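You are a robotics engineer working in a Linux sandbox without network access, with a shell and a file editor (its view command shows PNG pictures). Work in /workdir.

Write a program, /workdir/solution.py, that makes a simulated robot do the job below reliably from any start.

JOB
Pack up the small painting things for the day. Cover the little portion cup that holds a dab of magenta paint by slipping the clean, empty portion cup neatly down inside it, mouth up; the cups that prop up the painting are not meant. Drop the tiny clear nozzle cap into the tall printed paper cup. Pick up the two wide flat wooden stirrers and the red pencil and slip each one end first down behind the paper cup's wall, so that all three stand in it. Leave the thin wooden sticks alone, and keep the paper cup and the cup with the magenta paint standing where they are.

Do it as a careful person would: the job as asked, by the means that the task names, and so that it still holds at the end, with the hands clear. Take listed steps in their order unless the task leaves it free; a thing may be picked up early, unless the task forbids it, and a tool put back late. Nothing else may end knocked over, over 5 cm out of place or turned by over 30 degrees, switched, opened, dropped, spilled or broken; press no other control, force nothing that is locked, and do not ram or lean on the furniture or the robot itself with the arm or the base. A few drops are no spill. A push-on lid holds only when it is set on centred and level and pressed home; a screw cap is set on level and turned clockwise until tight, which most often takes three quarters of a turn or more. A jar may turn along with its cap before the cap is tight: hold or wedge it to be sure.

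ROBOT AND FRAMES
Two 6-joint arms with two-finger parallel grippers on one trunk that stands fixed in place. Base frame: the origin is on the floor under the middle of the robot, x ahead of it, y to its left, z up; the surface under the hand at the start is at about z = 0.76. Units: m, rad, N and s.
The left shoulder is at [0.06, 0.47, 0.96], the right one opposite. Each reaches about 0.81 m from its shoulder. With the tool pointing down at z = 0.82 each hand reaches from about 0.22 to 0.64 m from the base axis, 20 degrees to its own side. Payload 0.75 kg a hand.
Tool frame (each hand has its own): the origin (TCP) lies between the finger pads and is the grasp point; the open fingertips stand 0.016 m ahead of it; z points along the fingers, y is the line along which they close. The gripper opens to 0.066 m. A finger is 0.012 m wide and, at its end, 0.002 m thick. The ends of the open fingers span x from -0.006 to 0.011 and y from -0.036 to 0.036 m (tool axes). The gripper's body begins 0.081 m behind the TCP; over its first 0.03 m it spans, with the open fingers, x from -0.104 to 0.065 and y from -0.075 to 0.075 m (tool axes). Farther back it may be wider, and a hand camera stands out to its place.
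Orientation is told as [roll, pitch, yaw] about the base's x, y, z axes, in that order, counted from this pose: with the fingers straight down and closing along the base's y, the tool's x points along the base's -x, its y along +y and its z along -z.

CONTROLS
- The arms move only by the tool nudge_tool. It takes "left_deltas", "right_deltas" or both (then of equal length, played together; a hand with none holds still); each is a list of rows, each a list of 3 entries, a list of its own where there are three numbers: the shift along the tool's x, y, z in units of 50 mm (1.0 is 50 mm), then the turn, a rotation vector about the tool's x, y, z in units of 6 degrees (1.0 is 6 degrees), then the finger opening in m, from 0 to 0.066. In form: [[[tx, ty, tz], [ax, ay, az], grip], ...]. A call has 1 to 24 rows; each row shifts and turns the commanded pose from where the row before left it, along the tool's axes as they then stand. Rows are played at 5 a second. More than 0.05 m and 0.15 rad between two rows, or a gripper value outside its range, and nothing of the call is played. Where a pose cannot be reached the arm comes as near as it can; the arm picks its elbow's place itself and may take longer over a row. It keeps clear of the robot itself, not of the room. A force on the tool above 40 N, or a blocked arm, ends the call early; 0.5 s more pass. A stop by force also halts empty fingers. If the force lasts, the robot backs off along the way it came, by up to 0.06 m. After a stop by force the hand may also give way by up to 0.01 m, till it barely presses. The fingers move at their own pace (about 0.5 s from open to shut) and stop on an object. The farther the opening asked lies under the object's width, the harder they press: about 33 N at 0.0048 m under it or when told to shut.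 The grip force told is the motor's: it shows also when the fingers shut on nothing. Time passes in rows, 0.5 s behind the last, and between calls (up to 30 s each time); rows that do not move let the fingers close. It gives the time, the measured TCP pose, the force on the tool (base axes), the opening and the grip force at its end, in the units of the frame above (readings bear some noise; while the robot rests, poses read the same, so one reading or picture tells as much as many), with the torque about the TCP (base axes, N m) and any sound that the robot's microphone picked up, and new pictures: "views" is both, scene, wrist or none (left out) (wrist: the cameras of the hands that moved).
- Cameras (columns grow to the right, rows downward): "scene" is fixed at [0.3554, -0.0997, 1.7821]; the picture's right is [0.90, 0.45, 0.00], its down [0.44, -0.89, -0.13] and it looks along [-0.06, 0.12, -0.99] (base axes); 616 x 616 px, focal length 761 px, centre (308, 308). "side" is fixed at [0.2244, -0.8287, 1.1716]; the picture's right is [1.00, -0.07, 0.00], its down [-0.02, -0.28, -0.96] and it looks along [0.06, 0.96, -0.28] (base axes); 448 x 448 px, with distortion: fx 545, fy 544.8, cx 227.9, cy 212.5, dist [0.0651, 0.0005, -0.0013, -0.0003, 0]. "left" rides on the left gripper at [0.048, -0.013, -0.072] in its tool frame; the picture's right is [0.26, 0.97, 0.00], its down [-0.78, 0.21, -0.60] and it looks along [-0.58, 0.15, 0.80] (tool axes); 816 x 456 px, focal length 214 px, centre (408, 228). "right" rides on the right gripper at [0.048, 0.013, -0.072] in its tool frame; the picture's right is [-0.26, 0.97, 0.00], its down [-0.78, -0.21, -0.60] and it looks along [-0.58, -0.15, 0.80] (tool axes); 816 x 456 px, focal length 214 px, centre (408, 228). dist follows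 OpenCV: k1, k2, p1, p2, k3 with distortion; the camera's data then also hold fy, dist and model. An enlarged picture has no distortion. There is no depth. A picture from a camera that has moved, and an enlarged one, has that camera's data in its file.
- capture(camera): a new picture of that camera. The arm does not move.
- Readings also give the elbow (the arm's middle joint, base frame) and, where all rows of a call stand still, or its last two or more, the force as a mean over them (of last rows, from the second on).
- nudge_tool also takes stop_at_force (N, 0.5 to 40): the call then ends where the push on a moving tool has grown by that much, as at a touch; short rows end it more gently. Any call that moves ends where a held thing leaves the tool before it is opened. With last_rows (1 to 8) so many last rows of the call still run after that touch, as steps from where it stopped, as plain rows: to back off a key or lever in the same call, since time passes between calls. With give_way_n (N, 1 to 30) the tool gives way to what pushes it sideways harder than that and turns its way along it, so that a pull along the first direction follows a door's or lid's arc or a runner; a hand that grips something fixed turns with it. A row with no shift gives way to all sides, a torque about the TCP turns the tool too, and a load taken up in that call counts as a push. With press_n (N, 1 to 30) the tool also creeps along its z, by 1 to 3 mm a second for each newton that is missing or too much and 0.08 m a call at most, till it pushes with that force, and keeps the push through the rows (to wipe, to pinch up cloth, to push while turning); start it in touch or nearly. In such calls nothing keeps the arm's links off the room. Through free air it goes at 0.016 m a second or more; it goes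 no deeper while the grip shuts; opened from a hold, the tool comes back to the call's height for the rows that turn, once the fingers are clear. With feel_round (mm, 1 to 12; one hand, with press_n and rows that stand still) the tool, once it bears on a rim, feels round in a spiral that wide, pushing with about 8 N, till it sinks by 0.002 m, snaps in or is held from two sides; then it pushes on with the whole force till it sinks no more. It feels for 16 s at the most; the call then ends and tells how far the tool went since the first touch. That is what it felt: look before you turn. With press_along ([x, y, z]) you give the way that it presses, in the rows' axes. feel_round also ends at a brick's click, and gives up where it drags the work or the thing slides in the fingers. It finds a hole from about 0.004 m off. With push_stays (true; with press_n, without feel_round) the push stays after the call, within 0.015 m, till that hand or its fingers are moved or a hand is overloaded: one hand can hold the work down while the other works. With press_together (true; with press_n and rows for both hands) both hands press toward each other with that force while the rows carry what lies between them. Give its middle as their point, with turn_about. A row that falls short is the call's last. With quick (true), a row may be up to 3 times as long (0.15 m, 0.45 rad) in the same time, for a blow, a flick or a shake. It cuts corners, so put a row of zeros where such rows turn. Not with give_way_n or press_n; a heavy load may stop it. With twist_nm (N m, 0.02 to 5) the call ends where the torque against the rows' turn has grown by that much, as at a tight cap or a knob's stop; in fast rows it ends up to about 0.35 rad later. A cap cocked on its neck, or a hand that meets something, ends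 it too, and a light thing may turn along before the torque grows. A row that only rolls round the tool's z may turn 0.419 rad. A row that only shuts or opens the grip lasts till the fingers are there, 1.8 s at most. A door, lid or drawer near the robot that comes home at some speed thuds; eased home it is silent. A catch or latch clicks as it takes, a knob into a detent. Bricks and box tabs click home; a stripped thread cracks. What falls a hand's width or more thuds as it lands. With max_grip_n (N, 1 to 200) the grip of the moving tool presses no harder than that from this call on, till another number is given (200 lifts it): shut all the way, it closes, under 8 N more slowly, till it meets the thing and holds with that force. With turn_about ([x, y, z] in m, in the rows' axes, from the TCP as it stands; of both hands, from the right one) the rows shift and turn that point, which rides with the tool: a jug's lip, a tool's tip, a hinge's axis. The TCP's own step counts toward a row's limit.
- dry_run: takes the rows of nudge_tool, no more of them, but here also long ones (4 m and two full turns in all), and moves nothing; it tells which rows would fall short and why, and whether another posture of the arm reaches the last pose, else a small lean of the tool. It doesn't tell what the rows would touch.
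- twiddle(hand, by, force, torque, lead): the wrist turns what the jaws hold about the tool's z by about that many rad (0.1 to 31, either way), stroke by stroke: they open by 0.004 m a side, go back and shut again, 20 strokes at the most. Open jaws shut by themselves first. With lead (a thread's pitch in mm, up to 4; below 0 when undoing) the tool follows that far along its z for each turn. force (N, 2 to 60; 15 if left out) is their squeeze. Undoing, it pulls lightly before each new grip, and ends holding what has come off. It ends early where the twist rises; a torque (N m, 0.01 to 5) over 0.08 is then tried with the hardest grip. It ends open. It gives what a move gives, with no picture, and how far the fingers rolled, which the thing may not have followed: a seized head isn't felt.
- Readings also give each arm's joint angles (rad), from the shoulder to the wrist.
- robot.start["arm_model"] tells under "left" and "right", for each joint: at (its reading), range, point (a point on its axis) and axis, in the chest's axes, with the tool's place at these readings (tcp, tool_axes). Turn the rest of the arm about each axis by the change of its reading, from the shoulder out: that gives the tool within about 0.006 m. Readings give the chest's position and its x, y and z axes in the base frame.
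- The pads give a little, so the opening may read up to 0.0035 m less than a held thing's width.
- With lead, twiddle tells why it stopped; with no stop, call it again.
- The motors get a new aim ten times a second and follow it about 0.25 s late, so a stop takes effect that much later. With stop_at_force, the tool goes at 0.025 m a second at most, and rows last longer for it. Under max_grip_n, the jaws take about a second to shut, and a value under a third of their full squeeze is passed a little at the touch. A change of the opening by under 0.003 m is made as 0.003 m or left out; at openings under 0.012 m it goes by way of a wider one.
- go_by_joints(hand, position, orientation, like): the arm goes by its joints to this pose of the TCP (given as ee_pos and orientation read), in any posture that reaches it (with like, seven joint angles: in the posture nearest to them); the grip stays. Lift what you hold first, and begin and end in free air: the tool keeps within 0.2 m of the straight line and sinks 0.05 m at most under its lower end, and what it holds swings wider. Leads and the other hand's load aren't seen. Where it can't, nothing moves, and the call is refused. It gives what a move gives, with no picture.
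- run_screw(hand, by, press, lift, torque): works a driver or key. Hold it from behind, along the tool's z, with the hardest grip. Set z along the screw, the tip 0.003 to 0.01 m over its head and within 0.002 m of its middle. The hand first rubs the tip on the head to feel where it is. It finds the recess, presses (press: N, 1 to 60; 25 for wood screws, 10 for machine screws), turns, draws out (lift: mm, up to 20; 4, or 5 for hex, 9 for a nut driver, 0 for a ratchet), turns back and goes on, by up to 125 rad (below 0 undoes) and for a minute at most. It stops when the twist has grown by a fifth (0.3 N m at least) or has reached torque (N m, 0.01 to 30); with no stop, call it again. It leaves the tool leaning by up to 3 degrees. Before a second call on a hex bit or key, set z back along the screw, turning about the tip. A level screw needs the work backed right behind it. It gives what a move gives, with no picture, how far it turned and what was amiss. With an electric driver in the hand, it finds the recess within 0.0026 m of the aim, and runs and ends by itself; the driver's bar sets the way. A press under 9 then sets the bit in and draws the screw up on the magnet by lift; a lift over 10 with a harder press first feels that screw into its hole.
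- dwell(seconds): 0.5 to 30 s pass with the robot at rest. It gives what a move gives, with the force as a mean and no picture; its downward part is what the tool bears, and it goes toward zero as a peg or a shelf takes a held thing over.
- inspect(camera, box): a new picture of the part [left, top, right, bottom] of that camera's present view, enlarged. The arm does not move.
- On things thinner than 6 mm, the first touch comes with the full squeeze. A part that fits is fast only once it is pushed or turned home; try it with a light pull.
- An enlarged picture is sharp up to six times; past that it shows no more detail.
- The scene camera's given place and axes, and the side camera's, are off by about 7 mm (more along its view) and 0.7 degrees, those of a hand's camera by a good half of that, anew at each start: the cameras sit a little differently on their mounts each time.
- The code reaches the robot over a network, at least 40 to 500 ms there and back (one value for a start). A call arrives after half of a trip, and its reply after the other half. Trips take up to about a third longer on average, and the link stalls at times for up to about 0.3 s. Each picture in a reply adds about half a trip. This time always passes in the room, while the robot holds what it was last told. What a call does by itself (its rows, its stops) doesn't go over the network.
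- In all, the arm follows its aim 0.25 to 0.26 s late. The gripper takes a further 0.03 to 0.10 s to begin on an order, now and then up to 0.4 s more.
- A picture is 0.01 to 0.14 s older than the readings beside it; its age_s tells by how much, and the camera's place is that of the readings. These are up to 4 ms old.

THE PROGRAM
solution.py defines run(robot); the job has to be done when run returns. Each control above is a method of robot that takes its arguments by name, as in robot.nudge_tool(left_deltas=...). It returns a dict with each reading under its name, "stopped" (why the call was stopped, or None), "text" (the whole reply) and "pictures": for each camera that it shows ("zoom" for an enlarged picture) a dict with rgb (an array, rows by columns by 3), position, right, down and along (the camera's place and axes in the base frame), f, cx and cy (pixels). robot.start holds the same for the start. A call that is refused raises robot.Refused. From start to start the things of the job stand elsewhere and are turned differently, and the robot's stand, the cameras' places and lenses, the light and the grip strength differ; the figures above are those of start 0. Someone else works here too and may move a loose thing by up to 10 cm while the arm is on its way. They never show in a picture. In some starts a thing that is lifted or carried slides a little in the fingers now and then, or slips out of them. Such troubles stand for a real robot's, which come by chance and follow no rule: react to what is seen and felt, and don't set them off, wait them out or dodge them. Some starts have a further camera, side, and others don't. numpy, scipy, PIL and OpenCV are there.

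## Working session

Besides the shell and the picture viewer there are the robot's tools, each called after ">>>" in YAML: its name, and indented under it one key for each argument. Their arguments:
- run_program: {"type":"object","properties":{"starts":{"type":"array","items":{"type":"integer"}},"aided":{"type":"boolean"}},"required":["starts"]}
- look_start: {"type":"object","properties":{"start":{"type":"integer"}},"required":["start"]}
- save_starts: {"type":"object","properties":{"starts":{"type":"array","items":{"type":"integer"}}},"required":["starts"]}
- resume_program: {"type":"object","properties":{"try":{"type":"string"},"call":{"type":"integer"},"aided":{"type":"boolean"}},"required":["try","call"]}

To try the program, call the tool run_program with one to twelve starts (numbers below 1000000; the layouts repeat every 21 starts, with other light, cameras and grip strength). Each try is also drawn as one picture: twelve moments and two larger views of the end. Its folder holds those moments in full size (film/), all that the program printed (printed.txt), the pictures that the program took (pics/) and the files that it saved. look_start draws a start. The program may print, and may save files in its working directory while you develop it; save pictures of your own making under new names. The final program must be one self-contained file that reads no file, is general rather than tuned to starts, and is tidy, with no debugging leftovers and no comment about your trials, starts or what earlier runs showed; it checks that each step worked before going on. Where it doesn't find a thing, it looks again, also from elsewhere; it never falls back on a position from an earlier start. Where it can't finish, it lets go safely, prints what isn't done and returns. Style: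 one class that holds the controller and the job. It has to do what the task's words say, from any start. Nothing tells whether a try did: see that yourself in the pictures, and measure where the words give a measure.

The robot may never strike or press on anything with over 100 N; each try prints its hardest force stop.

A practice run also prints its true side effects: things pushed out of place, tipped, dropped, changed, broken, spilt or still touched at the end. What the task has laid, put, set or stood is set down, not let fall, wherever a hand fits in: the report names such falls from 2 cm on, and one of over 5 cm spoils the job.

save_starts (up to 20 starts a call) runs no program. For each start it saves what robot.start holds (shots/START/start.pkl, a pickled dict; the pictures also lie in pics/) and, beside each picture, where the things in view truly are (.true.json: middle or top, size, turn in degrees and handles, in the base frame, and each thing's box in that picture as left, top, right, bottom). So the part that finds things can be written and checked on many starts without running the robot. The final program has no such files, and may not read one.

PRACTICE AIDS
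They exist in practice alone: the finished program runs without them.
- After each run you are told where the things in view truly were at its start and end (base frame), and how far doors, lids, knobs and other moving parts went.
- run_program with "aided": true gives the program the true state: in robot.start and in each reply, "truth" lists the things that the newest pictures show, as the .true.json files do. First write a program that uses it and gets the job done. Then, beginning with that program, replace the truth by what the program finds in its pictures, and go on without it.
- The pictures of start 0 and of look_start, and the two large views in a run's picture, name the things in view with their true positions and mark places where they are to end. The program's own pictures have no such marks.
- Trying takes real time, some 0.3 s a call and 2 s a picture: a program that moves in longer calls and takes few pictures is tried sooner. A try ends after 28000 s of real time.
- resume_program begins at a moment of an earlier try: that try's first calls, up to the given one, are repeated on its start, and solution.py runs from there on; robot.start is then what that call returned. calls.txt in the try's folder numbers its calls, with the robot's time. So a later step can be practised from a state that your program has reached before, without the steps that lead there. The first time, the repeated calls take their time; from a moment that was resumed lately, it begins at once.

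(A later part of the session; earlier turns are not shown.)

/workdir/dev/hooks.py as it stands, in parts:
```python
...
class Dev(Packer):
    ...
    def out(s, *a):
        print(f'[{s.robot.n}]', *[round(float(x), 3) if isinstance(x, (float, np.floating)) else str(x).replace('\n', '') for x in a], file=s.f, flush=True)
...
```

```bash
cd /workdir; sed -n 1,370p src/f_job.py
```

```text
# ---------------------------------------------------------------------------- the job

# Poses of the left hand, as place, yaw and lean; the right hand's are their mirror images.
PARKED = (0.25, 0.42, 1.05), -1.35, -0.4
VIEWPOINTS = [((0.27, 0.24, 0.98), -0.3), ((0.28, 0.06, 0.97), 0.2), ((0.37, 0.06, 0.98), -1.0),
              ((0.46, 0.16, 0.97), -2.0), ((0.38, 0.30, 0.96), -1.3)]
CUP_HOLD = TIP - [0, 0, 0.012]              # where a held cup's rim lies, tool frame
CAP_HOLD = TIP - [0, 0, 0.008]              # where a held cap's middle lies
WANTED = {CLEAN_CUP: 1, NOZZLE_CAP: 1, WIDE_STIRRER: 2, RED_PENCIL: 1}     # in the job's order
STICKS = {WIDE_STIRRER: STIRRER, RED_PENCIL: PENCIL}
ATTEMPTS = 6
JOINT_SLACK = np.array([0.001, 0.0015, 0.002, 0.003, 0.003, 0.006])


class Mishap(Exception):
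    """A step did not go as planned."""


def tool_reading(reply, name):
    return np.array(reply[name + "_ee_pos"]), Rotation.from_euler("xyz", reply[name + "_orientation"]).as_matrix() @ DOWN


class Packer:
    """The controller of both arms and the job itself."""

    def __init__(self, robot):
        self.robot = robot
        self.arms = [self.new_arm("left", 1), self.new_arm("right", -1)]
        self.note(robot.start)
        self.error = np.zeros(len(SCENE_DOUBT) + 2 * len(ARM_DOUBT))
        self.sightings = []
        self.overhead = as_view(robot.start["pictures"]["scene"])
        self.first = self.fixed = self.marks = self.rims = None
        self.loose = []                     # the things that stand or lie on the table
        self.packed = []                    # those that are where they belong
        self.vacant = []                    # spots where a close look found nothing
        self.tries = Counter()

    def new_arm(self, name, side):
        start = self.robot.start
        place, axes = tool_reading(start, name)
        view = as_view(start["pictures"][name])
        shoulder = np.round(np.add(start["chest position"], start["arm_model"][name]["point"][1]), 3)
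        return Record(name=name, side=side, shoulder=shoulder, view=view, camera_axes=axes.T @ view.axes,
                      tip_in_camera=(place + axes @ TIP - view.place) @ view.axes,
                      error=np.zeros(len(ARM_DOUBT)), grip=OPEN, load=None, command=None, parked=False, cruise=0.0,
                      setbacks=[])

    # ---- moving

    def note(self, reply):
        for arm in self.arms:
            arm.q = inverse(arm.shoulder, *tool_reading(reply, arm.name))
            arm.width = reply[arm.name + "_width"]

    def pose(self, arm):
        return true_pose(arm, arm.q, arm.error)

    def play(self, arm, commands, **options):
        """Takes the command through these joint angles, one row each unless they lie far apart."""
        rows = []
        for command in commands:
            (a, a_axes), (b, b_axes) = forward(arm.shoulder, arm.command), forward(arm.shoulder, command)
            count = int(max(np.linalg.norm(b - a) / 0.042, np.linalg.norm(unrot(a_axes.T @ b_axes)) / 0.13)) + 1
            for q in np.linspace(arm.command, command, count + 1)[1:]:
                b, b_axes = forward(arm.shoulder, q)
                rows.append([((b - a) @ a_axes / 0.05).tolist(),
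                             (unrot(a_axes.T @ b_axes) / np.radians(6)).tolist(), arm.grip])
                a, a_axes = b, b_axes
            arm.command = command
        for part in np.array_split(np.arange(len(rows)), (len(rows) + 23) // 24):
            reply = self.robot.nudge_tool(**{arm.name + "_deltas": [rows[i] for i in part]}, **options)
            self.note(reply)
            if reply["stopped"] or "out of reach" in reply["text"]:
                arm.command = arm.q
                raise Mishap(f"the {arm.name} arm stopped: {reply['stopped'] or 'out of reach'}")

    def follow(self, arm, path, speed):
        """Follows a path of joint angles smoothly, leading each joint by what its friction takes."""
        place, axes = forward(arm.shoulder, path)
        turns = np.linalg.norm(unrot(axes[1:] @ axes[:-1].swapaxes(1, 2)), axis=1)
        length = np.r_[0, np.cumsum(np.maximum(np.linalg.norm(np.diff(place, axis=0), axis=1), turns / 4) + 1e-9)]
        times = np.linspace(0, 1, int(length[-1] / (0.2 * speed) * 1.2) + 3)[1:]
        stations = length[-1] * (times - 0.8 * np.sin(2 * np.pi * times) / (2 * np.pi) * 0.4)
        lead, last, commands = arm.command - arm.q, path[0], []
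        for q in np.array([np.interp(stations, length, joint) for joint in path.T]).T:
            low, high = friction_band(q)
            moved = abs(q - last) > JOINT_SLACK
            lead, last = np.where(moved, np.where(q > last, high, low), lead), np.where(moved, q, last)
            commands.append(q + lead)
        self.play(arm, commands + commands[-1:])

    def settle(self, arm, place, axes, slack, upright=0.6):
        """Works the joints through their friction until the tool is at the pose.

        upright is the weight of a miss in height.
        """
        goal, weights = joints_for(arm, place, axes), np.array([1, 1, upright, 0.08, 0.08, 0.08])
        low, high = friction_band(goal)
        for _ in range(5):
            now, now_axes = self.pose(arm)
            lead = arm.command - arm.q
            turns = correction(arm.q, goal, lead > (low + high) / 2, weights)
            if np.linalg.norm(weights * np.r_[place - now, unrot(now_axes.T @ axes)]) < slack or not turns.any():
                break
            spare = 0.12 * (high - low)
            lead = np.where(turns > 0, np.maximum(lead, high - spare), np.minimum(lead, low + spare))
            lead = np.clip(lead, low - 0.02, high + 0.02)
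            self.play(arm, [np.where(turns != 0, arm.q + turns + lead, arm.command)] * 2)

    def slide(self, arm, place, axes, speed=0.05):
        """Moves the tool along a straight line."""
        now, now_axes = self.pose(arm)
        shares = np.linspace(0, 1, 15)[:, None]
        path = joints_for(arm, now + shares * (place - now), rot(shares * unrot(axes @ now_axes.T)) @ now_axes)
        if joint_margin(path[-1]) < -0.1:
            raise Mishap(f"the {arm.name} arm cannot reach")
        self.follow(arm, path, speed)

    def lift(self, arm, height, speed=0.06):
        place, axes = self.pose(arm)
        self.slide(arm, place + UP * height, axes, speed)

    def travel(self, arm, place, axes, *without):
        """Moves the tool to a pose over everything that is in the way."""
        path = route(arm, joints_for(arm, place, axes), self.obstacles(*without))
        if path is None:
            raise Mishap(f"no free way for the {arm.name} arm")
        arm.parked, arm.cruise = False, 0.0
        self.follow(arm, path, 0.11)
        arm.cruise = place[2]

    def own_pose(self, arm, place, yaw, lean=0.0):
        return np.multiply(place, [1, arm.side, 1]), tool_axes(yaw * arm.side, lean)

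    def park(self, arm):
        """Takes the arm out of the overhead picture, and makes its command known exactly."""
        place, axes = self.own_pose(arm, *PARKED)
        arm.grip = OPEN
        if arm.command is not None:
            self.travel(arm, place, axes)
        self.note(self.robot.go_by_joints(hand=arm.name, position=place.tolist(),
                                          orientation=[0.0, PARKED[2], PARKED[1] * arm.side]))
        arm.command, arm.parked = inverse(arm.shoulder, place, axes), True

    def set_grip(self, arm, width, **options):
        arm.grip = float(np.clip(width, 0, OPEN))
        self.play(arm, [arm.command] * (1 if width else 3), **options)

    def take(self, arm, thing, ends, force):
        """Shuts the fingers on a thing; the ends are those of its axis."""
        self.set_grip(arm, 0, max_grip_n=force)
        if not 2 * min(radii(thing.shape)) - 0.0055 < arm.width < thing.shape.width + 0.004:
            raise Mishap(f"the fingers missed the {thing.name}")
        place, axes = self.pose(arm)
        ends = (ends - place) @ axes
        ends[:, 1] = 0
        arm.load = Record(thing=thing, shape=thing.shape, ends=ends, size=arm.width, origin=(place, axes))

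    def holds(self, arm):
        return arm.load is not None and arm.width > arm.load.size - 0.004

    def check_load(self, arm):
        if not self.holds(arm):
            raise Mishap(f"the {arm.load.thing.name} slipped out")

    def let_go(self, arm, gap):
        self.set_grip(arm, arm.width + 2 * gap)
        arm.load = None

    def withdraw(self, arm):
        """Backs the hand out of whatever it was doing, puts back what it holds, and parks it."""
        arm.setbacks += [self.pose(arm)] + ([arm.load.origin] if arm.load else [])
        if not self.holds(arm):
            self.let_go(arm, 0.006)
        self.lift(arm, max(arm.cruise - self.pose(arm)[0][2], 0.0), 0.04)
        if self.holds(arm):
            place, axes = arm.load.origin
            self.travel(arm, place + UP * 0.07, axes)
            self.slide(arm, place + UP * 0.003, axes, 0.03)
            self.let_go(arm, 0.006)
            self.lift(arm, 0.07)
        self.park(arm)

    # ---- seeing

    def things(self, *without):
        held = [arm.load.thing for arm in self.arms if arm.load]
        return [t for t in self.loose + self.packed if not any(t is other for other in (*without, *held))]

    def obstacles(self, *without):
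        return np.vstack([self.fixed] + [surface(thing) for thing in self.things(*without)])

    def scene(self):
        return shifted(self.overhead, self.error[:len(SCENE_DOUBT)])

    def hand_view(self, arm, picture=None):
        return placed(as_view(picture) if picture else arm.view, *camera_pose(arm, arm.q, arm.error))

    def close_up(self, camera, view, points):
        """An enlarged picture of the part of a camera's view that shows these points."""
        size = np.array(view.rgb.shape[1::-1])
        pixels = np.clip(project(view, points), 0, size)
        half = size / 2 * np.clip((np.ptp(pixels, axis=0) / size).max(), 1 / 6, 1)
        middle = np.clip((pixels.min(0) + pixels.max(0)) / 2, half, size - half)
        box = np.round(np.r_[middle - half, middle + half]).astype(int).tolist()
        return placed(as_view(self.robot.inspect(camera=camera, box=box)["pictures"]["zoom"]), view.place, view.axes)

    def covered(self, view, pad=0.003):
        """Mask of what the things cover in a picture, but for sticks that lie flat."""
        return hull_mask(view, [outline(thing, pad) for thing in self.things() if not is_flat(thing)])

    def add(self, thing):
        """Notes a thing that a picture shows, unless it is known already."""
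        middle = thing.ends.mean(0)
        if not any(level_gap(middle, other.ends.mean(0)) < 0.02 and other.shape is thing.shape or
                   level_gap(middle, other.ends[0]) < PAPER.foot and other.shape is PAPER for other in self.things()):
            self.loose.append(thing)

    def named(self, name):
        return [thing for thing in self.loose if thing.name == name]

    def count(self, name):
        return sum(thing.name == name for thing in self.packed)

    def forget(self, name):
        self.loose, self.packed = ([t for t in things if t.name != name] for things in (self.loose, self.packed))

    def pack(self, *things):
        self.loose = [thing for thing in self.loose if not any(thing is other for other in things)]
        self.packed += things

    def missing(self, name):
        return not self.named(name) and self.count(name) < WANTED.get(name, 1)

    def spot(self, view):
        """Notes the standing cups and the lying sticks that a picture shows."""
        for foot in [] if self.named(PAPER_CUP) else find_cups(view, PAPER)[:1]:
            self.add(standing(PAPER_CUP, PAPER, fit_cup(view, foot, PAPER, 0.004)[0]))
        for foot in find_cups(view, PORTION):
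            foot, score = fit_cup(view, foot, PORTION, 0.003)
            if score > 0.85:
                name = PAINT_CUP if shows_paint(view, foot) and not self.count(PAINT_CUP) else CLEAN_CUP
                if name == PAINT_CUP:
                    self.forget(name)
                self.add(standing(name, PORTION, foot))
        hidden = self.covered(view)
        for name, shape in STICKS.items():
            for ends in find_sticks(view, hidden, shape):
                ends, score = fit_stick(view, hidden, shape, ends, 0.008)
                if score > 0.3:
                    self.add(Record(name=name, shape=shape, ends=ends))

    def spot_round(self, camera, view, name):
        """Looks closely at likely places for the cap, or for the clean cup once it has toppled."""
        hidden = hull_mask(view, [outline(thing, 0.004) for thing in self.things()])
        if name == NOZZLE_CAP:
            shape, near, spots = CAP, 0.012, find_specks(view, hidden)
        else:
            shape, near, spots = PORTION, 0.028, find_changes(view, self.first, hidden | dark_parts(view))
        fits = []
        for spot in [spot for spot in spots if np.hypot(*(self.fixed - spot).T[:2]).min() > 0.012][:5]:
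            zoom = self.close_up(camera, view, outline(standing(name, shape, spot), near + 0.012))
            fits.append(fit_round(zoom, self.covered(zoom), shape, spot, near))
            if fits[-1][1] > 0.36:
                break
        self.trace("specks", name, np.array([fit[1] for fit in fits]))
        ends, score = max(fits, key=lambda fit: fit[1], default=(None, 0))
        if score > 0.26:
            self.add(Record(name=name, shape=shape, ends=ends))

    def spot_cap_inside(self, view, paper):
        hidden = ~hull_mask(view, [circle(paper.ends[1], PAPER.mouth - 0.003)])
        hidden |= grow(stick_colour(view, STIRRER) + stick_colour(view, PENCIL) > 0.7, 4)
        ends, score = fit_round(view, hidden, CAP, paper.ends[0] + UP * PAPER.floor, PAPER.foot - CAP.foot)
        self.trace("inside", score, (ends - paper.ends[0]) * 1000)
        if score > 0.25:
            self.forget(NOZZLE_CAP)
            self.pack(Record(name=NOZZLE_CAP, shape=CAP, ends=ends))

    def views_of(self, points, *without):
        """Enlarged pictures of these points from above and from the hands."""
        return [self.close_up("scene", self.scene(), points)] + [
            self.close_up(arm.name, self.hand_view(arm), points) for arm in self.arms if all(arm is not o for o in without)]

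    def spot_standing(self, paper):
        """Notes how the sticks stand in the paper cup; two stirrers may rest face to face as one."""
        views = self.views_of(np.vstack([outline(paper, 0.01), circle(paper.ends[1] + UP * 0.06, 0.08)]))
        for name, shape in STICKS.items():
            most = WANTED[name] - len(self.named(name))
            found = find_standing(views, paper, shape, self.count(name), most)
            found += found[-1:] * (min(self.count(name), most) - len(found))
            self.packed = [thing for thing in self.packed if thing.name != name]
            self.packed += [Record(name=name, shape=shape, ends=ends) for ends in found]

    def survey(self):
        """Finds all things anew, with both arms parked."""
        self.overhead = as_view(self.robot.capture(camera="scene")["pictures"]["scene"])
        view = self.scene()
        self.first, self.fixed = self.first or view, fixed_obstacles(view)
        papers, self.loose = self.named(PAPER_CUP), self.named(PAINT_CUP)
        for paper in papers:
            foot, score = fit_cup(view, paper.ends[0], PAPER, 0.012)
            if score > 0.45:
                self.add(standing(PAPER_CUP, PAPER, foot))
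        self.spot(view)
        for paper in self.named(PAPER_CUP):
            if self.tries[NOZZLE_CAP] and self.missing(NOZZLE_CAP):
                self.spot_cap_inside(self.close_up("scene", view, outline(paper, 0.02)), paper)
            if self.tries[WIDE_STIRRER]:
                self.spot_standing(paper)
        for painted in self.named(PAINT_CUP):
            if self.missing(CLEAN_CUP) and not shows_paint(view, painted.ends[0]):
                self.loose.append(standing(CLEAN_CUP, PORTION, painted.ends[0] + UP * NESTED))
        for name in filter(self.missing, (CLEAN_CUP, NOZZLE_CAP)):
            self.spot_round("scene", view, name)
        self.marks = find_marks(view, self.covered(view, 0.006), [t for t in self.loose if is_flat(t)])
        self.rims = [Record(pixel=project(view, t.ends[1]), z=t.ends[1, 2], thing=t)
                     for t in self.loose if t.shape in (PORTION, PAPER) and stands_on_table(t)]

    def look_for(self, name):
        """If the overhead picture showed no thing of this name, looks for it with the hands."""
        for arm in self.arms:
            for paper in self.named(PAPER_CUP) if name == NOZZLE_CAP and self.missing(name) else []:
                self.peer_into(arm, paper)
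            for viewpoint in VIEWPOINTS:
                if self.missing(name):
                    self.travel(arm, *self.own_pose(arm, *viewpoint))
                    view = self.hand_view(arm, self.robot.capture(camera=arm.name)["pictures"][arm.name])
                    self.spot(view)
                    if name == NOZZLE_CAP:
                        self.spot_round(arm.name, view, name)
                    if any(level_gap(t.ends.mean(0), spot) < 0.02 for t in self.named(name) for spot in self.vacant):
                        self.loose = [thing for thing in self.loose if thing.name != name]
            if not arm.parked:
                self.park(arm)

    def peer_into(self, arm, paper):
        """Looks for the cap on the paper cup's floor, if this hand can get over it."""
        pose = lookout(arm, paper.ends[1] + UP * 0.13, self.obstacles())
        if pose:
            self.travel(arm, *pose)
            self.spot_cap_inside(self.close_up(arm.name, self.hand_view(arm), outline(paper, 0.005)), paper)

    def find(self, name):
        if name not in WANTED:
            self.look_for(name)
        if not self.named(name):
            raise Mishap(f"no {name} is to be seen")
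        return self.named(name)[0]

    def sight(self, arm, q, view, rough=False):
        """Notes where a hand camera's picture shows the marks and the cups' rims."""
        view = placed(view, *camera_pose(arm, q, arm.error))
        hidden = dark_parts(view) | self.covered(view)
        if rough:
            view = align_roughly(view, hidden, self.marks)
        marks, pixels = match_marks(view, hidden, self.marks, 5)
        pixels = list(pixels)
        for rim in self.rims:
            top = cast(self.scene(), rim.pixel, rim.z)
            if in_picture(view, project(view, top), 20):
                foot, score = fit_cup(view, at_height(top, TABLE), rim.thing.shape, 0.007)
                if score > (0.8 if rim.thing.shape is PORTION else 0.6):
                    marks.append(rim)
                    pixels.append(project(view, at_height(foot, rim.z)))
        if len(marks) >= (5 if rough else 2):
            self.sightings.append(sighting(arm, q, view, marks, np.array(pixels)))

    def learn(self):
```

```bash
cd /workdir; sed -n 371,740p src/f_job.py
```

```text
        self.error, misses = adjust(self.arms, self.overhead, self.sightings, self.error)
        for arm, error in zip(self.arms, self.error[len(SCENE_DOUBT):].reshape(2, -1)):
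            arm.error = error
        return misses

    def take_bearings(self, arm):
        view = as_view(self.robot.capture(camera=arm.name)["pictures"][arm.name])
        self.sight(arm, arm.q, view)
        self.learn()

    def calibrate(self):
        """Finds out how the arms and the overhead camera truly stand."""
        shots = []
        for arm in self.arms:
            fingers = []
            for viewpoint in VIEWPOINTS:
                self.travel(arm, *self.own_pose(arm, *viewpoint))
                shots.append((arm, arm.q, as_view(self.robot.capture(camera=arm.name)["pictures"][arm.name])))
                place, axes = self.pose(arm)
                around = place + (TIP + np.array(list(product([-0.02, 0.03], [-0.05, 0.05], [0])))) @ axes.T
                fingers.append(self.close_up(arm.name, self.hand_view(arm), around))
            arm.tip_in_camera = tip_in_camera(arm, fingers, arm.width)
            self.park(arm)
        for rough in (True, False):
            self.sightings = []
            for shot in shots:
                self.sight(*shot, rough)
            self.learn()
            if rough:
                self.survey()

    def find_again(self, view, thing, near):
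        """Measures a thing in an enlarged picture, and checks that it is still where it was."""
        if is_flat(thing):
            ends, score = fit_stick(view, dark_parts(view, 0.3) | self.covered(view), thing.shape, thing.ends, near)
            least = 0.25
        elif stands_on_table(thing) and thing.shape is not CAP:
            foot, score = fit_cup(view, thing.ends[0], thing.shape, near)
            ends, least = thing.ends + foot - thing.ends[0], 0.65 if thing.shape is PORTION else 0.3
        else:
            spread = [near / 2, near / 2] + ([0.004, 0.2, 0.2, 0] if is_stacked(thing) else [0.0005, 0.005, 0.005, 0.08])
            scorer = outline_scorer(view, hull_mask(view, []), thing.shape, thing.ends[1])
            (ends, score), least = fit_pose(scorer, thing.ends, np.eye(3), spread), 0.2
        self.trace("find_again", thing.name, score, (ends - thing.ends) * 1000)
        if score < least:
            self.vacant.append(thing.ends.mean(0))
            raise Mishap(f"the {thing.name} is not where it was")
        thing.ends = ends

    def look_at(self, arm, thing, near):
        self.find_again(self.close_up(arm.name, self.hand_view(arm), outline(thing, near + 0.012)), thing, near)

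    def trace(self, *what):
        pass

    # ---- the steps

    def come_over(self, arm, thing, grasp, height):
        """Brings the open hand over a thing, checking on the way; grasp() gives the pose to take it."""
        place, axes = grasp()
        self.travel(arm, place + UP * 0.09, axes)
        self.take_bearings(arm)
        self.look_at(arm, thing, 0.010)
        place, axes = grasp()
        self.slide(arm, place + UP * height, axes)
        self.settle(arm, place + UP * height, axes, 0.002)
        self.look_at(arm, thing, 0.005)
        return grasp()

    def aim_cup(self, arm, painted):
        """Measures the held cup and the one under it in one picture; gives the pose that centres it."""
        place, axes = self.pose(arm)
        held = Record(shape=PORTION, ends=place + arm.load.ends @ axes.T)
        view = self.close_up(arm.name, self.hand_view(arm), np.vstack([outline(held, 0.012), outline(painted, 0.008)]))
        held.ends, upper = fit_pose(outline_scorer(view, hull_mask(view, []), PORTION, place), held.ends, axes,
                                    [0.002, 0.0003, 0.002, 0.005, 0.08, 0])
        ends, lower = fit_pose(outline_scorer(view, hull_mask(view, [outline(held, 0.001)]), PORTION, painted.ends[1]),
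                               painted.ends, np.eye(3), [0.002, 0.002, 0.0007, 0, 0, 0])
        self.trace("aim", upper, lower, ((held.ends - place) @ axes - arm.load.ends) * 1000, (ends - painted.ends)[1] * 1000, (held.ends[0] - ends[1]) * 1000)
        if upper < 0.28 or lower < 0.13:
            raise Mishap("the two portion cups are not where they should be")
        arm.load.ends, painted.ends = (held.ends - place) @ axes, ends
        return held.ends[0] - ends[1]

    def plan_cup(self, cup, end, goals, *without):
        """The arm and its axes for taking the clean cup by this end, and for setting it on one of the goals."""
        frame = frame_along(cup.ends[end] - cup.ends[1 - end])
        plans = []
        for arm, goal in product(self.arms, goals):
            turned = turn_onto(frame[:, 2], goal[end] - goal[1 - end]) @ frame
            pick = grasps(arm, cup.ends[end], frame, CUP_HOLD, OPEN, self.obstacles(cup, *without[:is_stacked(cup)]))
            put = grasps(arm, goal[end], turned, CUP_HOLD, OPEN, self.obstacles(cup, *without))
            marks = pick.marks - 0.6 * pick.leans ** 2 - 0.1 * (pick.leans > 0.2) - 2 * pick.axes[..., 2, 1] ** 2
            marks = marks[:, :, None] + (put.marks - 2 * put.axes[..., 2, 1] ** 2)[:, None]
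            marks -= 0.02 * (pick.yaws[0, :, None] - put.yaws[0]) ** 2
            i, j, k = np.unravel_index(marks.argmax(), marks.shape)
            plans.append((marks.max(), arm, pick.axes[i, j], put.axes[i, k], goal))
        mark, *plan = max(plans, key=lambda plan: plan[0])
        self.trace("plan", mark, plan[0].name, plan[1][:, 2], plan[2][:, 2])
        if mark < -2.2:
            raise Mishap("no hand can get at the clean cup")
        return plan

    def reach_round(self, arm, thing, axes, hold, share, height):
        """Brings the hand over a round thing; the point hold is to meet this share of its height."""
        planned = axis_of(thing)

        def grasp():
            turned = turn_onto(planned, axis_of(thing)) @ axes
            return thing.ends[0] + share * (thing.ends[1] - thing.ends[0]) - turned @ hold, turned
        return self.come_over(arm, thing, grasp, height)

    def pick_up(self, arm, thing, place, axes, force):
        self.slide(arm, place, axes, 0.03)
        self.settle(arm, place, axes, 0.0015)
        self.take(arm, thing, thing.ends, force)
        self.trace("taken")
        self.lift(arm, 0.05)
        self.check_load(arm)

    def turn_cup(self, cup):
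        """Gives the toppled cup a quarter turn where it is: from its mouth onto its side, from there upright."""
        spot = at_height(cup.ends.mean(0), TABLE + 0.002)[None]
        if axis_of(cup)[2] > -0.5:
            end, goals = 1, resting(PORTION, spot, 0.0, 0.0)
        else:
            end, goals = 0, [resting(PORTION, spot, yaw, lying_tilt(PORTION))[0] for yaw in np.arange(6) * np.pi / 3]
        arm, picking, axes, goal = self.plan_cup(cup, end, goals)
        self.pick_up(arm, cup, *self.reach_round(arm, cup, picking, CUP_HOLD, end, 0.035), 4)
        place = goal.mean(0) - axes @ arm.load.ends.mean(0)
        self.travel(arm, place + UP * 0.04, axes)
        self.trace("turned")
        self.slide(arm, place, axes, 0.025)
        self.let_go(arm, 0.012)
        self.trace("stood")
        self.lift(arm, 0.07, 0.04)
        self.park(arm)

    def nest_cup(self):
        clean, painted = self.find(CLEAN_CUP), self.find(PAINT_CUP)
        if axis_of(clean)[2] < 0.5:
            return self.turn_cup(clean)
        arm, picking, axes, _ = self.plan_cup(clean, 1, [painted.ends + UP * NESTED], painted)
        place, picking = self.reach_round(arm, clean, picking, CUP_HOLD, 1, 0.025)
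        if not is_nested(clean, painted):
            self.pick_up(arm, clean, place, picking, 4)
            self.slip_cup_in(arm, axes, painted)
            clean.ends = painted.ends + UP * NESTED
            self.look_at(arm, clean, 0.006)
        self.lift(arm, 0.04)
        if not is_nested(clean, painted):
            raise Mishap("the clean cup sits askew")
        self.pack(clean, painted)
        self.park(arm)

    def slip_cup_in(self, arm, axes, painted):
        """Centres the held cup over the other by sight, lowers it in, and lets go."""
        place = stepped_back(arm, painted.ends[1] + UP * 0.012 - axes @ arm.load.ends[0], axes)
        self.travel(arm, place, axes)
        self.settle(arm, place, axes, 0.002)
        self.look_at(arm, painted, 0.006)
        self.aim_cup(arm, painted)
        axes = turn_onto(axes @ (arm.load.ends[1] - arm.load.ends[0]), UP) @ axes

        def lower_to(height, slack):
            goal = painted.ends[1] + UP * height - axes @ arm.load.ends[0]
            self.slide(arm, goal, axes, 0.02)
            self.settle(arm, goal, axes, slack, upright=0.25)
            self.check_load(arm)

        lower_to(0.006, 0.001)
        self.aim_cup(arm, painted)
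        for _ in range(4):
            lower_to(0.002, 0.0006)
            if np.hypot(*self.aim_cup(arm, painted)[:2]) < 0.0011:
                break
        lower_to(-0.003, 0.0012)
        lower_to(NESTED + 0.0015 - PORTION.height, 0.002)
        self.trace("lower")
        self.let_go(arm, 0.008)
        self.lift(arm, 0.03, 0.03)

    def plan_cap(self, cap, paper):
        """The arm and its axes for taking the cap, and its places and axes for dropping it."""
        way = axis_of(cap)
        plans = []
        for arm in self.arms:
            pick = grasps(arm, cap.ends.mean(0), swing(np.arctan2(way[1], way[0]), 0), CAP_HOLD, 0.04, self.obstacles(cap))
            marks = pick.marks - 0.6 * pick.leans ** 2 - 10 * (pick.axes[..., 1] @ way) ** 2
            axes = pick.axes.reshape(-1, 3, 3)[marks.argmax()]
            drop = cap_drops(arm, joints_for(arm, cap.ends[1], axes), paper, CAP_HOLD, self.obstacles(cap))
            best = drop.marks.argmax()
            plans.append((marks.max() + drop.marks[best], arm, axes, drop.places[best], drop.axes[best]))
        mark, *plan = max(plans, key=lambda plan: plan[0])
        self.trace("plan", mark, plan[0].name, plan[1][:, 2], plan[3][:, 2])
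        if mark < -2.2:
            raise Mishap("no hand can get at the nozzle cap")
        return plan

    def drop_cap(self):
        cap, paper = self.find(NOZZLE_CAP), self.find(PAPER_CUP)
        arm, picking, places, axes = self.plan_cap(cap, paper)
        hold = CAP_HOLD if stands_on_table(cap) else CAP_HOLD + [0, 0, 0.004]
        place, picking = self.reach_round(arm, cap, picking, hold, 0.5, 0.035)
        self.set_grip(arm, 0.04)
        self.pick_up(arm, cap, place, picking, 5)
        self.travel(arm, stepped_back(arm, places[-1], axes), axes)
        planned = paper.ends[0]
        self.look_at(arm, paper, 0.010)
        places = places + paper.ends[0] - planned
        self.slide(arm, places[-1], axes, 0.04)
        self.settle(arm, places[-1], axes, 0.002)
        self.slide(arm, places[0], axes, 0.04)
        self.check_load(arm)
        self.trace("in")
        self.let_go(arm, 0.005)
        self.forget(NOZZLE_CAP)
        self.slide(arm, places[-1], axes)
        self.peer_into(arm, paper)
        self.park(arm)

    def measure_held_stick(self, arm, paper):
        """Measures how the held stick hangs over the paper cup, from above and from the other hand."""
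        place, axes = self.pose(arm)
        load = arm.load
        ends = place + load.ends @ axes.T
        views = self.views_of(np.vstack([outline(paper, 0.02), circle(ends[0], 0.03)]), arm)
        if fit_cup(views[1], paper.ends[0], PAPER, 0.010)[1] < 0.5:
            self.find_again(views[0], paper, 0.010)
        bare = (load.shape.length - load.shape.painted) / 2
        shares = np.linspace(bare + 0.004, load.shape.length - 0.03, 20) / load.shape.length
        scorer = stick_scorer(views, load.shape, ends.mean(0), shares, place + hand_corners(arm.width) @ axes.T)
        found, score = fit_pose(scorer, ends[::-1], axes, [0.003, 0.002, 0.003, 0.015, 0.1, 0.015])
        self.trace("held", score, scorer(ends[None, ::-1], 2)[0], (found[::-1] - ends) @ axes * 1000)
        if score > max(0.45, scorer(ends[None, ::-1], 2)[0] + 0.06):
            trust = min(np.linalg.norm(found[0] - ends[1]) / 0.018, 1)      # a small change may be noise
            load.ends = load.ends + trust * (found[::-1] - ends) @ axes

    def plan_stick(self, name, paper, width):
        """Which stick of this name to take next, with which arm, and how."""
        plans = []
        for stick, arm, side, lean in product(self.named(name), self.arms, (1, -1), np.radians([0, 12, 24])):
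            picks = []
            for end in (0, 1):
                place, axes = stick_grasp(stick, end, side, lean)
                mark = rate(arm, above(place[None], [0, 0.04, 0.09]), axes[None], width, self.obstacles(stick), enough=0.008)[0]
                load = Record(ends=(stick.ends[[end, 1 - end]] - place) @ axes, shape=stick.shape)
                picks.append((mark, end, load, joints_for(arm, place, axes)))
            mark, end, load, q = max(picks, key=lambda pick: pick[0])
            if mark > -1.2:
                ways = insertions(arm, q, paper, load, width, self.obstacles(stick))
                plans.append((mark + ways.marks.max() - lean ** 2 - 0.05 * (side < 0), stick, arm, end, side, lean))
        if not plans:
            raise Mishap(f"no hand can get at the {name}")
        mark, *plan = max(plans, key=lambda plan: plan[0])
        self.trace("plan", mark, plan[1].name, *plan[2:])
        return plan

    def stand_stick(self, name):
        gap = 0.008
        width, paper = self.find(name).shape.width + 2 * gap, self.find(PAPER_CUP)
        stick, arm, end, side, lean = self.plan_stick(name, paper, width)
        place, axes = self.come_over(arm, stick, lambda: stick_grasp(stick, end, side, lean), 0.04)
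        self.set_grip(arm, width)
        self.slide(arm, place + UP * 0.008, axes, 0.04)
        self.settle(arm, place + UP * 0.008, axes, 0.001)
        self.touch_down(arm, place, axes)
        self.take(arm, stick, stick.ends[[end, 1 - end]], 18)
        self.trace("taken")
        self.lift(arm, 0.02, 0.03)
        self.lift(arm, 0.07)
        self.check_load(arm)
        self.trace("lifted")

        ways = insertions(arm, arm.q, paper, arm.load, width, self.obstacles())
        for _ in range(3):
            best = ways.marks.argmax()
            self.trace("way", ways.marks[best], np.degrees([ways.towards[best], ways.tilt[best]]), (ways.foot[best] - paper.ends[0]) * 1000, ways.axes[best][:, 2])
            places, axes = ways.places[best], ways.axes[best]
            self.travel(arm, places[-1], axes)
            self.settle(arm, places[-1], axes, 0.002)
            self.check_load(arm)
            self.trace("over")
            planned = axes @ arm.load.ends[1] - paper.ends[0]
            self.measure_held_stick(arm, paper)
            miss = at_height(axes @ arm.load.ends[1] - paper.ends[0] - planned, 0)
            if np.linalg.norm(miss) < 0.008:
                break
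            ways = insertions(arm, arm.q, paper, arm.load, width, self.obstacles())
        else:
            raise Mishap(f"the {name} does not stay put in the fingers")
        places = places - miss
        self.slide(arm, places[2], axes, 0.03)
        self.check_load(arm)
        self.slide(arm, places[1], axes, 0.05)
        self.settle(arm, places[1], axes, 0.002)
        self.slide(arm, places[0], axes, 0.025)
        self.trace("in")
        self.let_go(arm, gap)
        stick.ends = ways.foot[best] - np.outer([0, stick.shape.length], ways.down[best])
        self.pack(stick)
        self.slide(arm, places[0] - 0.04 * axes[:, 2], axes)
        self.lift(arm, 0.05)
        self.park(arm)

    def touch_down(self, arm, place, axes):
        """Lowers the fingertips in small steps until the table stops them, and eases off."""
        self.slide(arm, place, axes, 0.015)
        step = joints_for(arm, place - UP * 0.002, axes) - joints_for(arm, place, axes)
        self.trace("touch0", (self.pose(arm)[0] - place) * 1000)
        for _ in range(5):
            before = self.pose(arm)[0][2]
            self.play(arm, [arm.command + step] * 2)
            self.trace("touch", (self.pose(arm)[0] - place) * 1000)
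            if before - self.pose(arm)[0][2] < 0.0005:
                self.play(arm, [arm.command - 1.5 * step])
                return
        raise Mishap("the fingertips did not meet the table")

    def attempt(self, name):
        """Packs one thing of this name."""
        self.look_for(name)
        if self.count(name) < WANTED[name]:
            {CLEAN_CUP: self.nest_cup, NOZZLE_CAP: self.drop_cap}.get(name, partial(self.stand_stick, name))()

    def succeeds(self, step, *arguments):
        """Does a step, and tells whether it went as planned."""
        try:
            step(*arguments)
        except (Mishap, self.robot.Refused) as mishap:
            print(f"Setback: {mishap}.")
            self.trace("MISHAP", mishap)
            return False
        return True

    def get_clear(self):
        """Gets both hands empty and parked."""
        for arm in self.arms:
            if not (arm.parked or any(self.succeeds(self.withdraw, arm) for _ in range(3))):
                self.succeeds(self.let_go, arm, OPEN)
                raise Mishap(f"the {arm.name} arm cannot get clear")

    def work(self):
        for arm in self.arms:
            self.park(arm)
        self.survey()
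        self.calibrate()
        for name in WANTED:
            for arm in self.arms:
                arm.setbacks = []
            while self.count(name) < WANTED[name] and self.tries[name] < ATTEMPTS * WANTED[name]:
                self.tries[name] += 1
                self.succeeds(self.attempt, name)
                self.get_clear()
                self.survey()

    def run(self):
        if not self.succeeds(self.work):
            self.succeeds(self.get_clear)
        for name in WANTED:
            if self.count(name) < WANTED[name]:
                print(f"Not done: the {name} is not packed.")


def run(robot):
    Packer(robot).run()
```

```bash
cd /workdir; cat dev/zooms.py; cat dev/lib.py; cat dev/ed.py; cat dev/rep.py; head -60 runs/019_start2/printed.txt
```

```text
import sys,pickle,cv2,numpy as np
sys.path.insert(0,'/workdir/dev'); from mont import mont
# zooms.py cols width run:n,n ...   (pictures of those calls)
ims=[]
for a in sys.argv[3:]:
    run,ns=a.split(':'); ns=list(map(int,ns.split(',')))
    for kind,n,name,kw,r in pickle.load(open(f'/workdir/runs/{run}/log.pkl','rb')):
        if kind=='call' and n in ns:
            for p in r.get('pictures',{}).values():
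                im=p['rgb'][...,::-1].copy(); h,w=im.shape[:2]; im=cv2.resize(im[:,(w-h)//2:(w+h)//2],(456,456)); cv2.putText(im,f'{run[9:]}:{n}',(5,30),0,1,(0,255,0),2); ims.append(im)
mont(ims,int(sys.argv[1]),'/workdir/dev/v.png',int(sys.argv[2]) or None)
import sys,pickle,time,glob,json,os
sys.path.insert(0,'/workdir/dev'); from mont import mont
for _f in sorted(glob.glob('/workdir/src/*.py')): exec(compile(open(_f).read(),_f,'exec'))
np.set_printoptions(precision=2,suppress=True,linewidth=200)
def shot(s):
    st=pickle.load(open(f'/workdir/shots/{s}/start.pkl','rb'))
    T=json.load(open(glob.glob(f'/workdir/shots/{s}/pics/*scene*.true.json')[0]))['things']
    return st,T
def edit(p):
    global s,path; path='/workdir/'+p; s=open(path).read()
def save(): open(path,'w').write(s)
def between(a,b=None):
    i=s.index(a); return s[i:s.index(b,i)] if b else s[i:]
def rep(a,b):
    global s
    assert a in s,a; s=s.replace(a,b)
import glob,sys,re,pickle,numpy as np
# one line a run: scores and marks
for pre in sys.argv[1:]:
  for d in sorted(glob.glob(f'/workdir/runs/{pre}*'),key=lambda d:(d[:17],int(d.split('start')[1]))):
    T=open(d+'/out.txt').read().splitlines(); g=lambda k:[l for l in T if l.split(' ',1)[-1].strip().startswith(k)]
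    f=lambda l,i:l.split()[i]
    nums=lambda l:[float(a) for a in re.findall(r'-?\d+\.\d*',l)]
    print(d[14:],'plan',' '.join(f'{float(f(l,2)):.1f}{f(l,3)[0]}' for l in g('plan')),'| way',' '.join(f'{float(f(l,2)):.1f}' for l in g('way')),
      '| held',' '.join(f'{float(f(l,2)):.1f}:{np.linalg.norm(nums(l)[-3:]):.0f}' for l in g('held')),'| in',' '.join(f'{float(f(l,2)):.2f}'[1:] for l in g('inside')),'| aims',len(g('aim')),f"{np.hypot(*nums(g('aim')[-1])[-3:-1]):.1f}" if g('aim') else '', '|',g('survey')[-1].split('packed')[1][:-4])
Setback: the clean cup is not where it was.
Setback: no hand can get at the clean cup.
Setback: the cup with the paint is not where it was.
```

```bash
cd /workdir; python3 dev/zooms.py 3 1300 019_start2:45,47,71,95,114,96 && echo ok
```

```text
ok
```

View /workdir/dev/v.png

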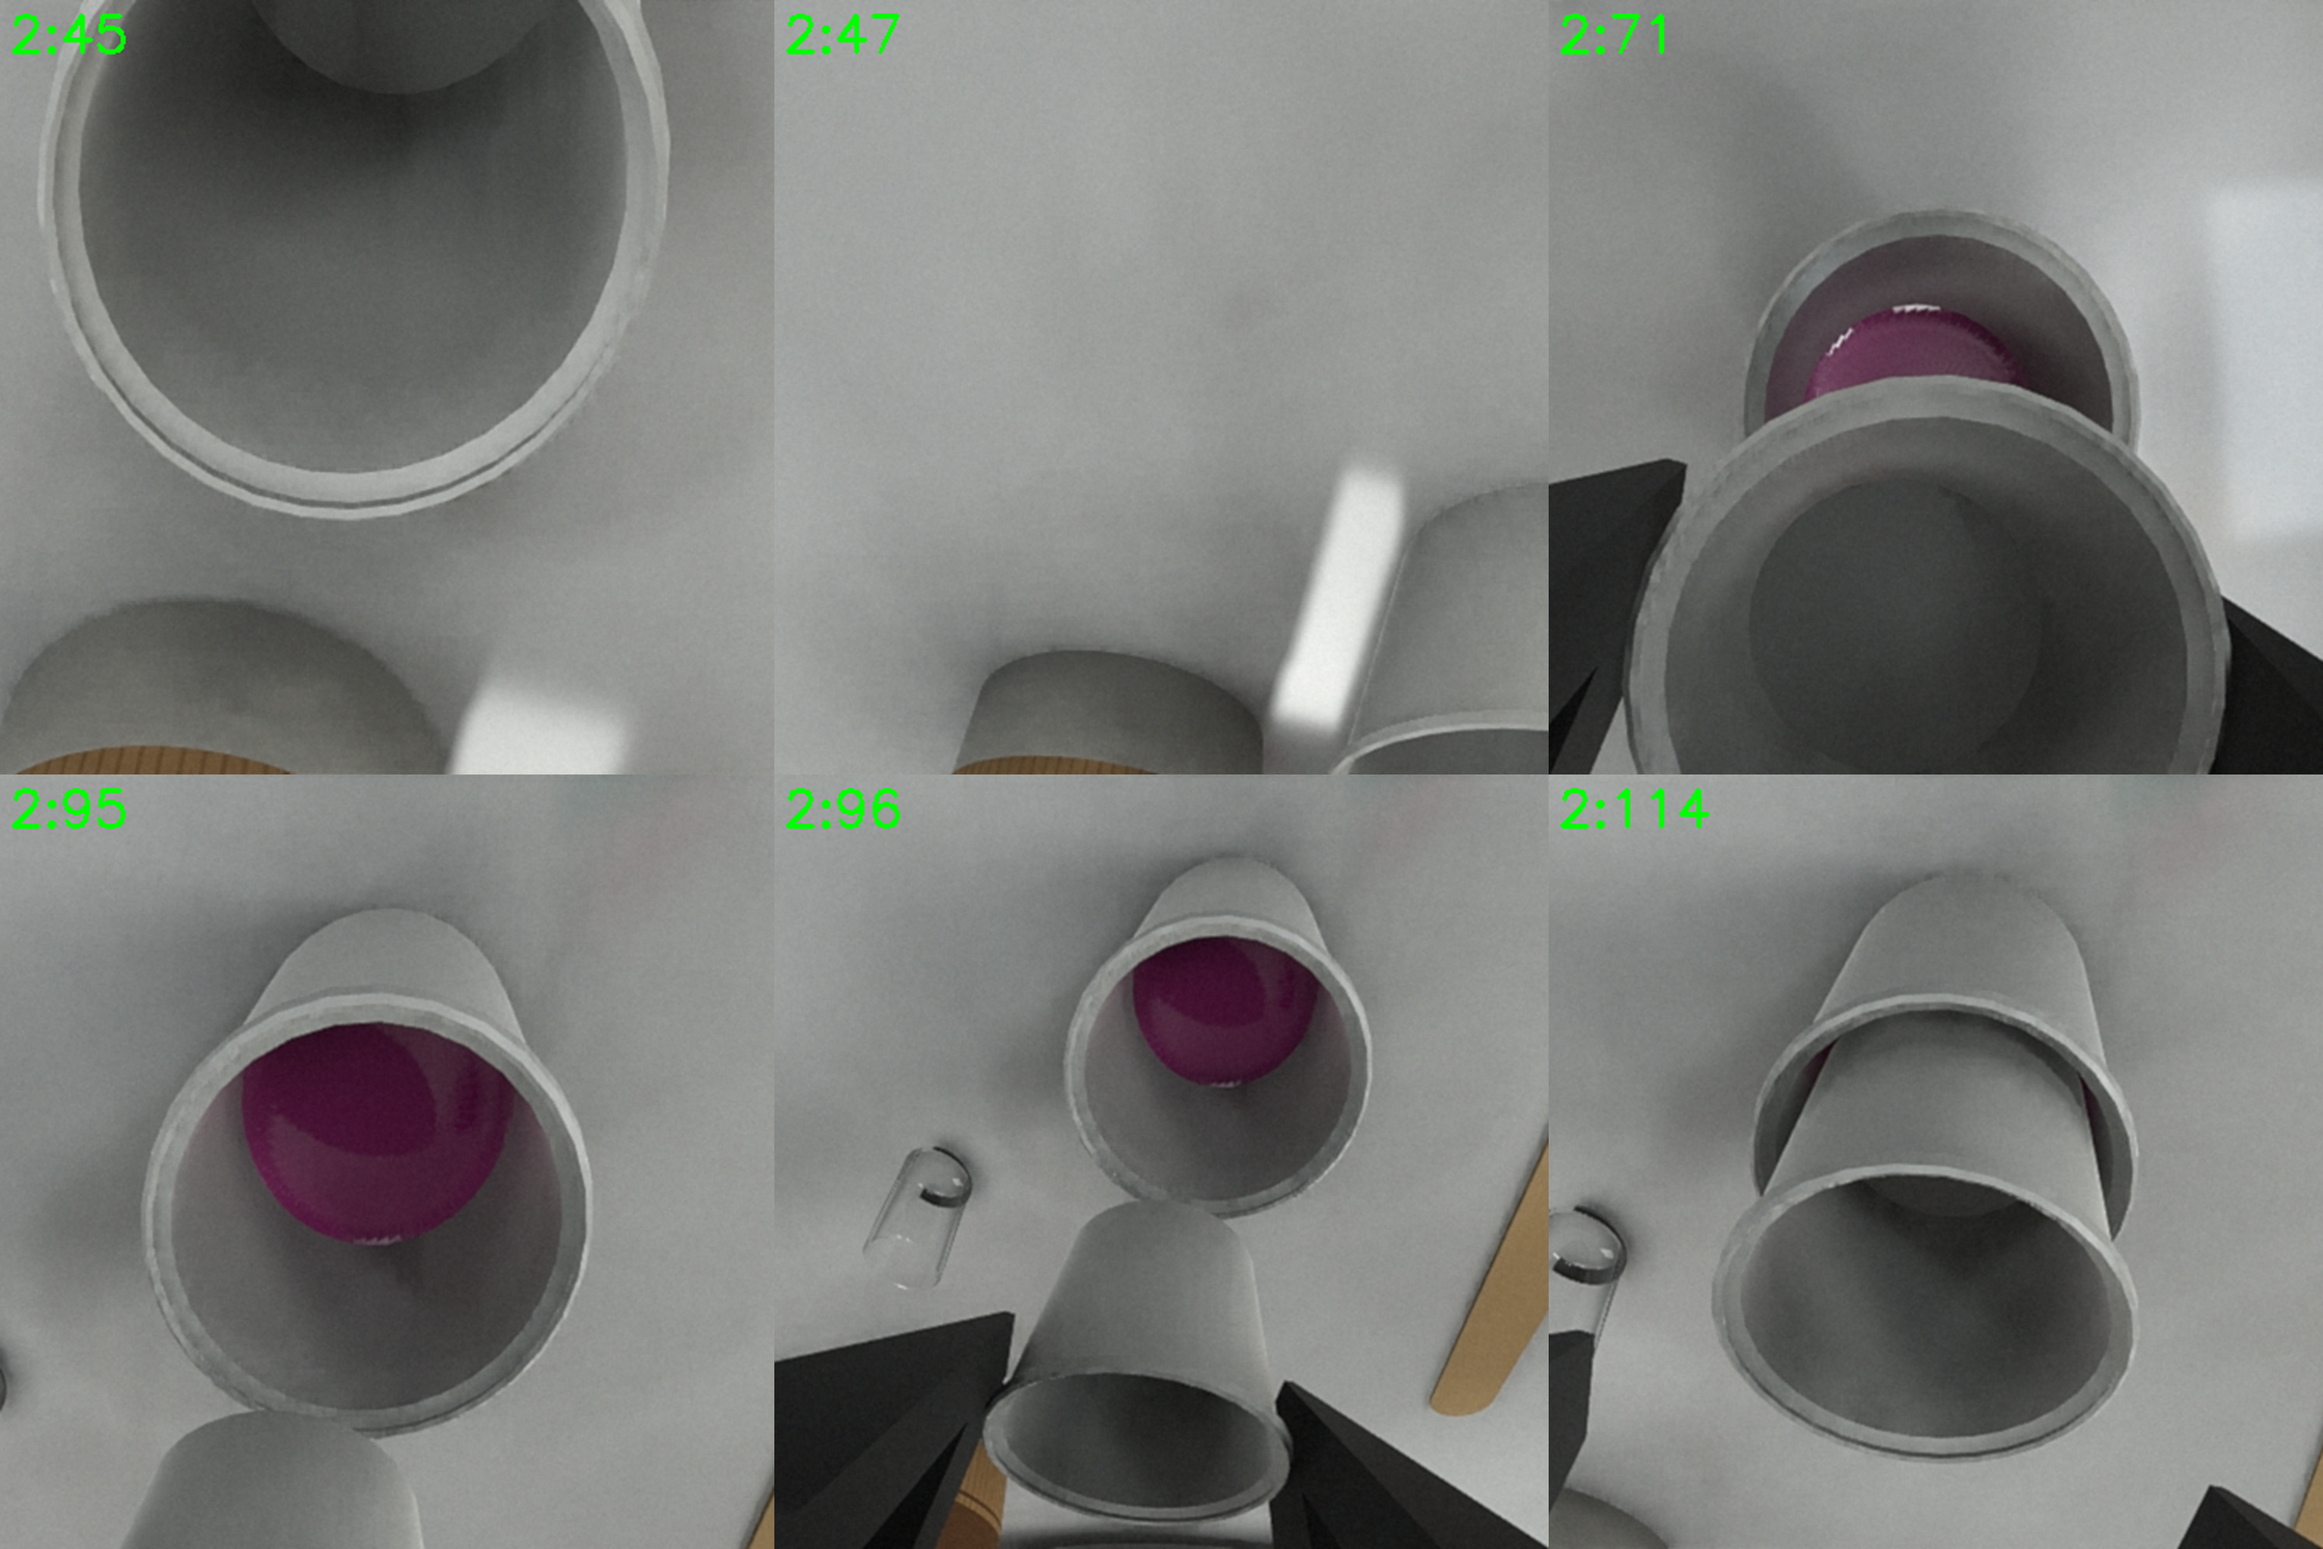

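```bash
cd /workdir; cat > dev/t29.py <<'E'
exec(open('/workdir/dev/lib.py').read())
import re
rows=[]
for d in sorted(glob.glob('/workdir/runs/01[5-9]_*')):
    if not os.path.exists(d+'/log.pkl'): continue
    T=open(d+'/out.txt').read().splitlines()
    L=pickle.load(open(d+'/log.pkl','rb'))
    low=[e for e in L if e[0]=='trace' and e[2]=='lower']
    if not low: continue
    ax=low[0][4]['axes']; lean=np.degrees(np.arcsin(ax[2,0]))
    aims=[l for l in T if ' aim ' in l]; fa=[l.split()[6] for l in T if 'find_again cup with' in l]
    rows.append((lean,d[14:],fa,[l.split()[3] for l in aims]))
for r in sorted(rows): print('%5.0f'%r[0],*r[1:])
E
python3 dev/t29.py
```

```text
  -24 018_start31 ['0.967'] ['0.479', '0.261', '0.233']
  -24 019_start2 ['0.491', '0.977'] ['0.507', '0.239', '0.257', '0.243']
  -19 017_start23 ['0.987'] ['0.457', '0.229', '0.201']
  -19 018_start22 ['0.984'] ['0.471', '0.275', '0.24', '0.24', '0.223']
  -14 015_start20 ['0.96'] ['0.555', '0.31', '0.262']
  -14 018_start36 ['0.885'] ['0.459', '0.251', '0.249']
  -14 017_start24 ['0.988'] ['0.51', '0.277', '0.24']
  -14 018_start32 ['0.903'] ['0.427', '0.242', '0.232']
  -14 018_start29 ['0.915'] ['0.502', '0.243', '0.248', '0.269']
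  -14 018_start34 ['0.95'] ['0.538', '0.285', '0.272']
  -14 017_start27 ['0.988'] ['0.468', '0.276', '0.255']
  -13 018_start38 ['0.981'] ['0.485', '0.226', '0.213']
  -10 018_start35 ['0.871'] ['0.47', '0.281', '0.254']
   -9 015_start19 ['0.931'] ['0.497', '0.302', '0.282']
   -9 017_start28 ['0.885'] ['0.478', '0.292', '0.255']
   -9 017_start26 ['0.903'] ['0.506', '0.273', '0.241']
   -9 018_start37 ['0.885'] ['0.433', '0.258', '0.253', '0.277']
   -9 018_start21 ['0.918'] ['0.503', '0.275', '0.249']
   -9 017_start22 ['0.913'] ['0.435', '0.288', '0.27']
   -9 015_start18 ['0.986'] ['0.478', '0.272', '0.279']
   -6 019_start13 ['0.986'] ['0.571', '0.267', '0.272']
   -5 018_start30 ['0.88'] ['0.493', '0.256', '0.24']
   -5 017_start25 ['0.907'] ['0.558', '0.265', '0.263']
   -4 018_start33 ['0.874'] ['0.511', '0.265', '0.238']
   -4 019_start9 ['0.904'] ['0.436', '0.262', '0.243']
```

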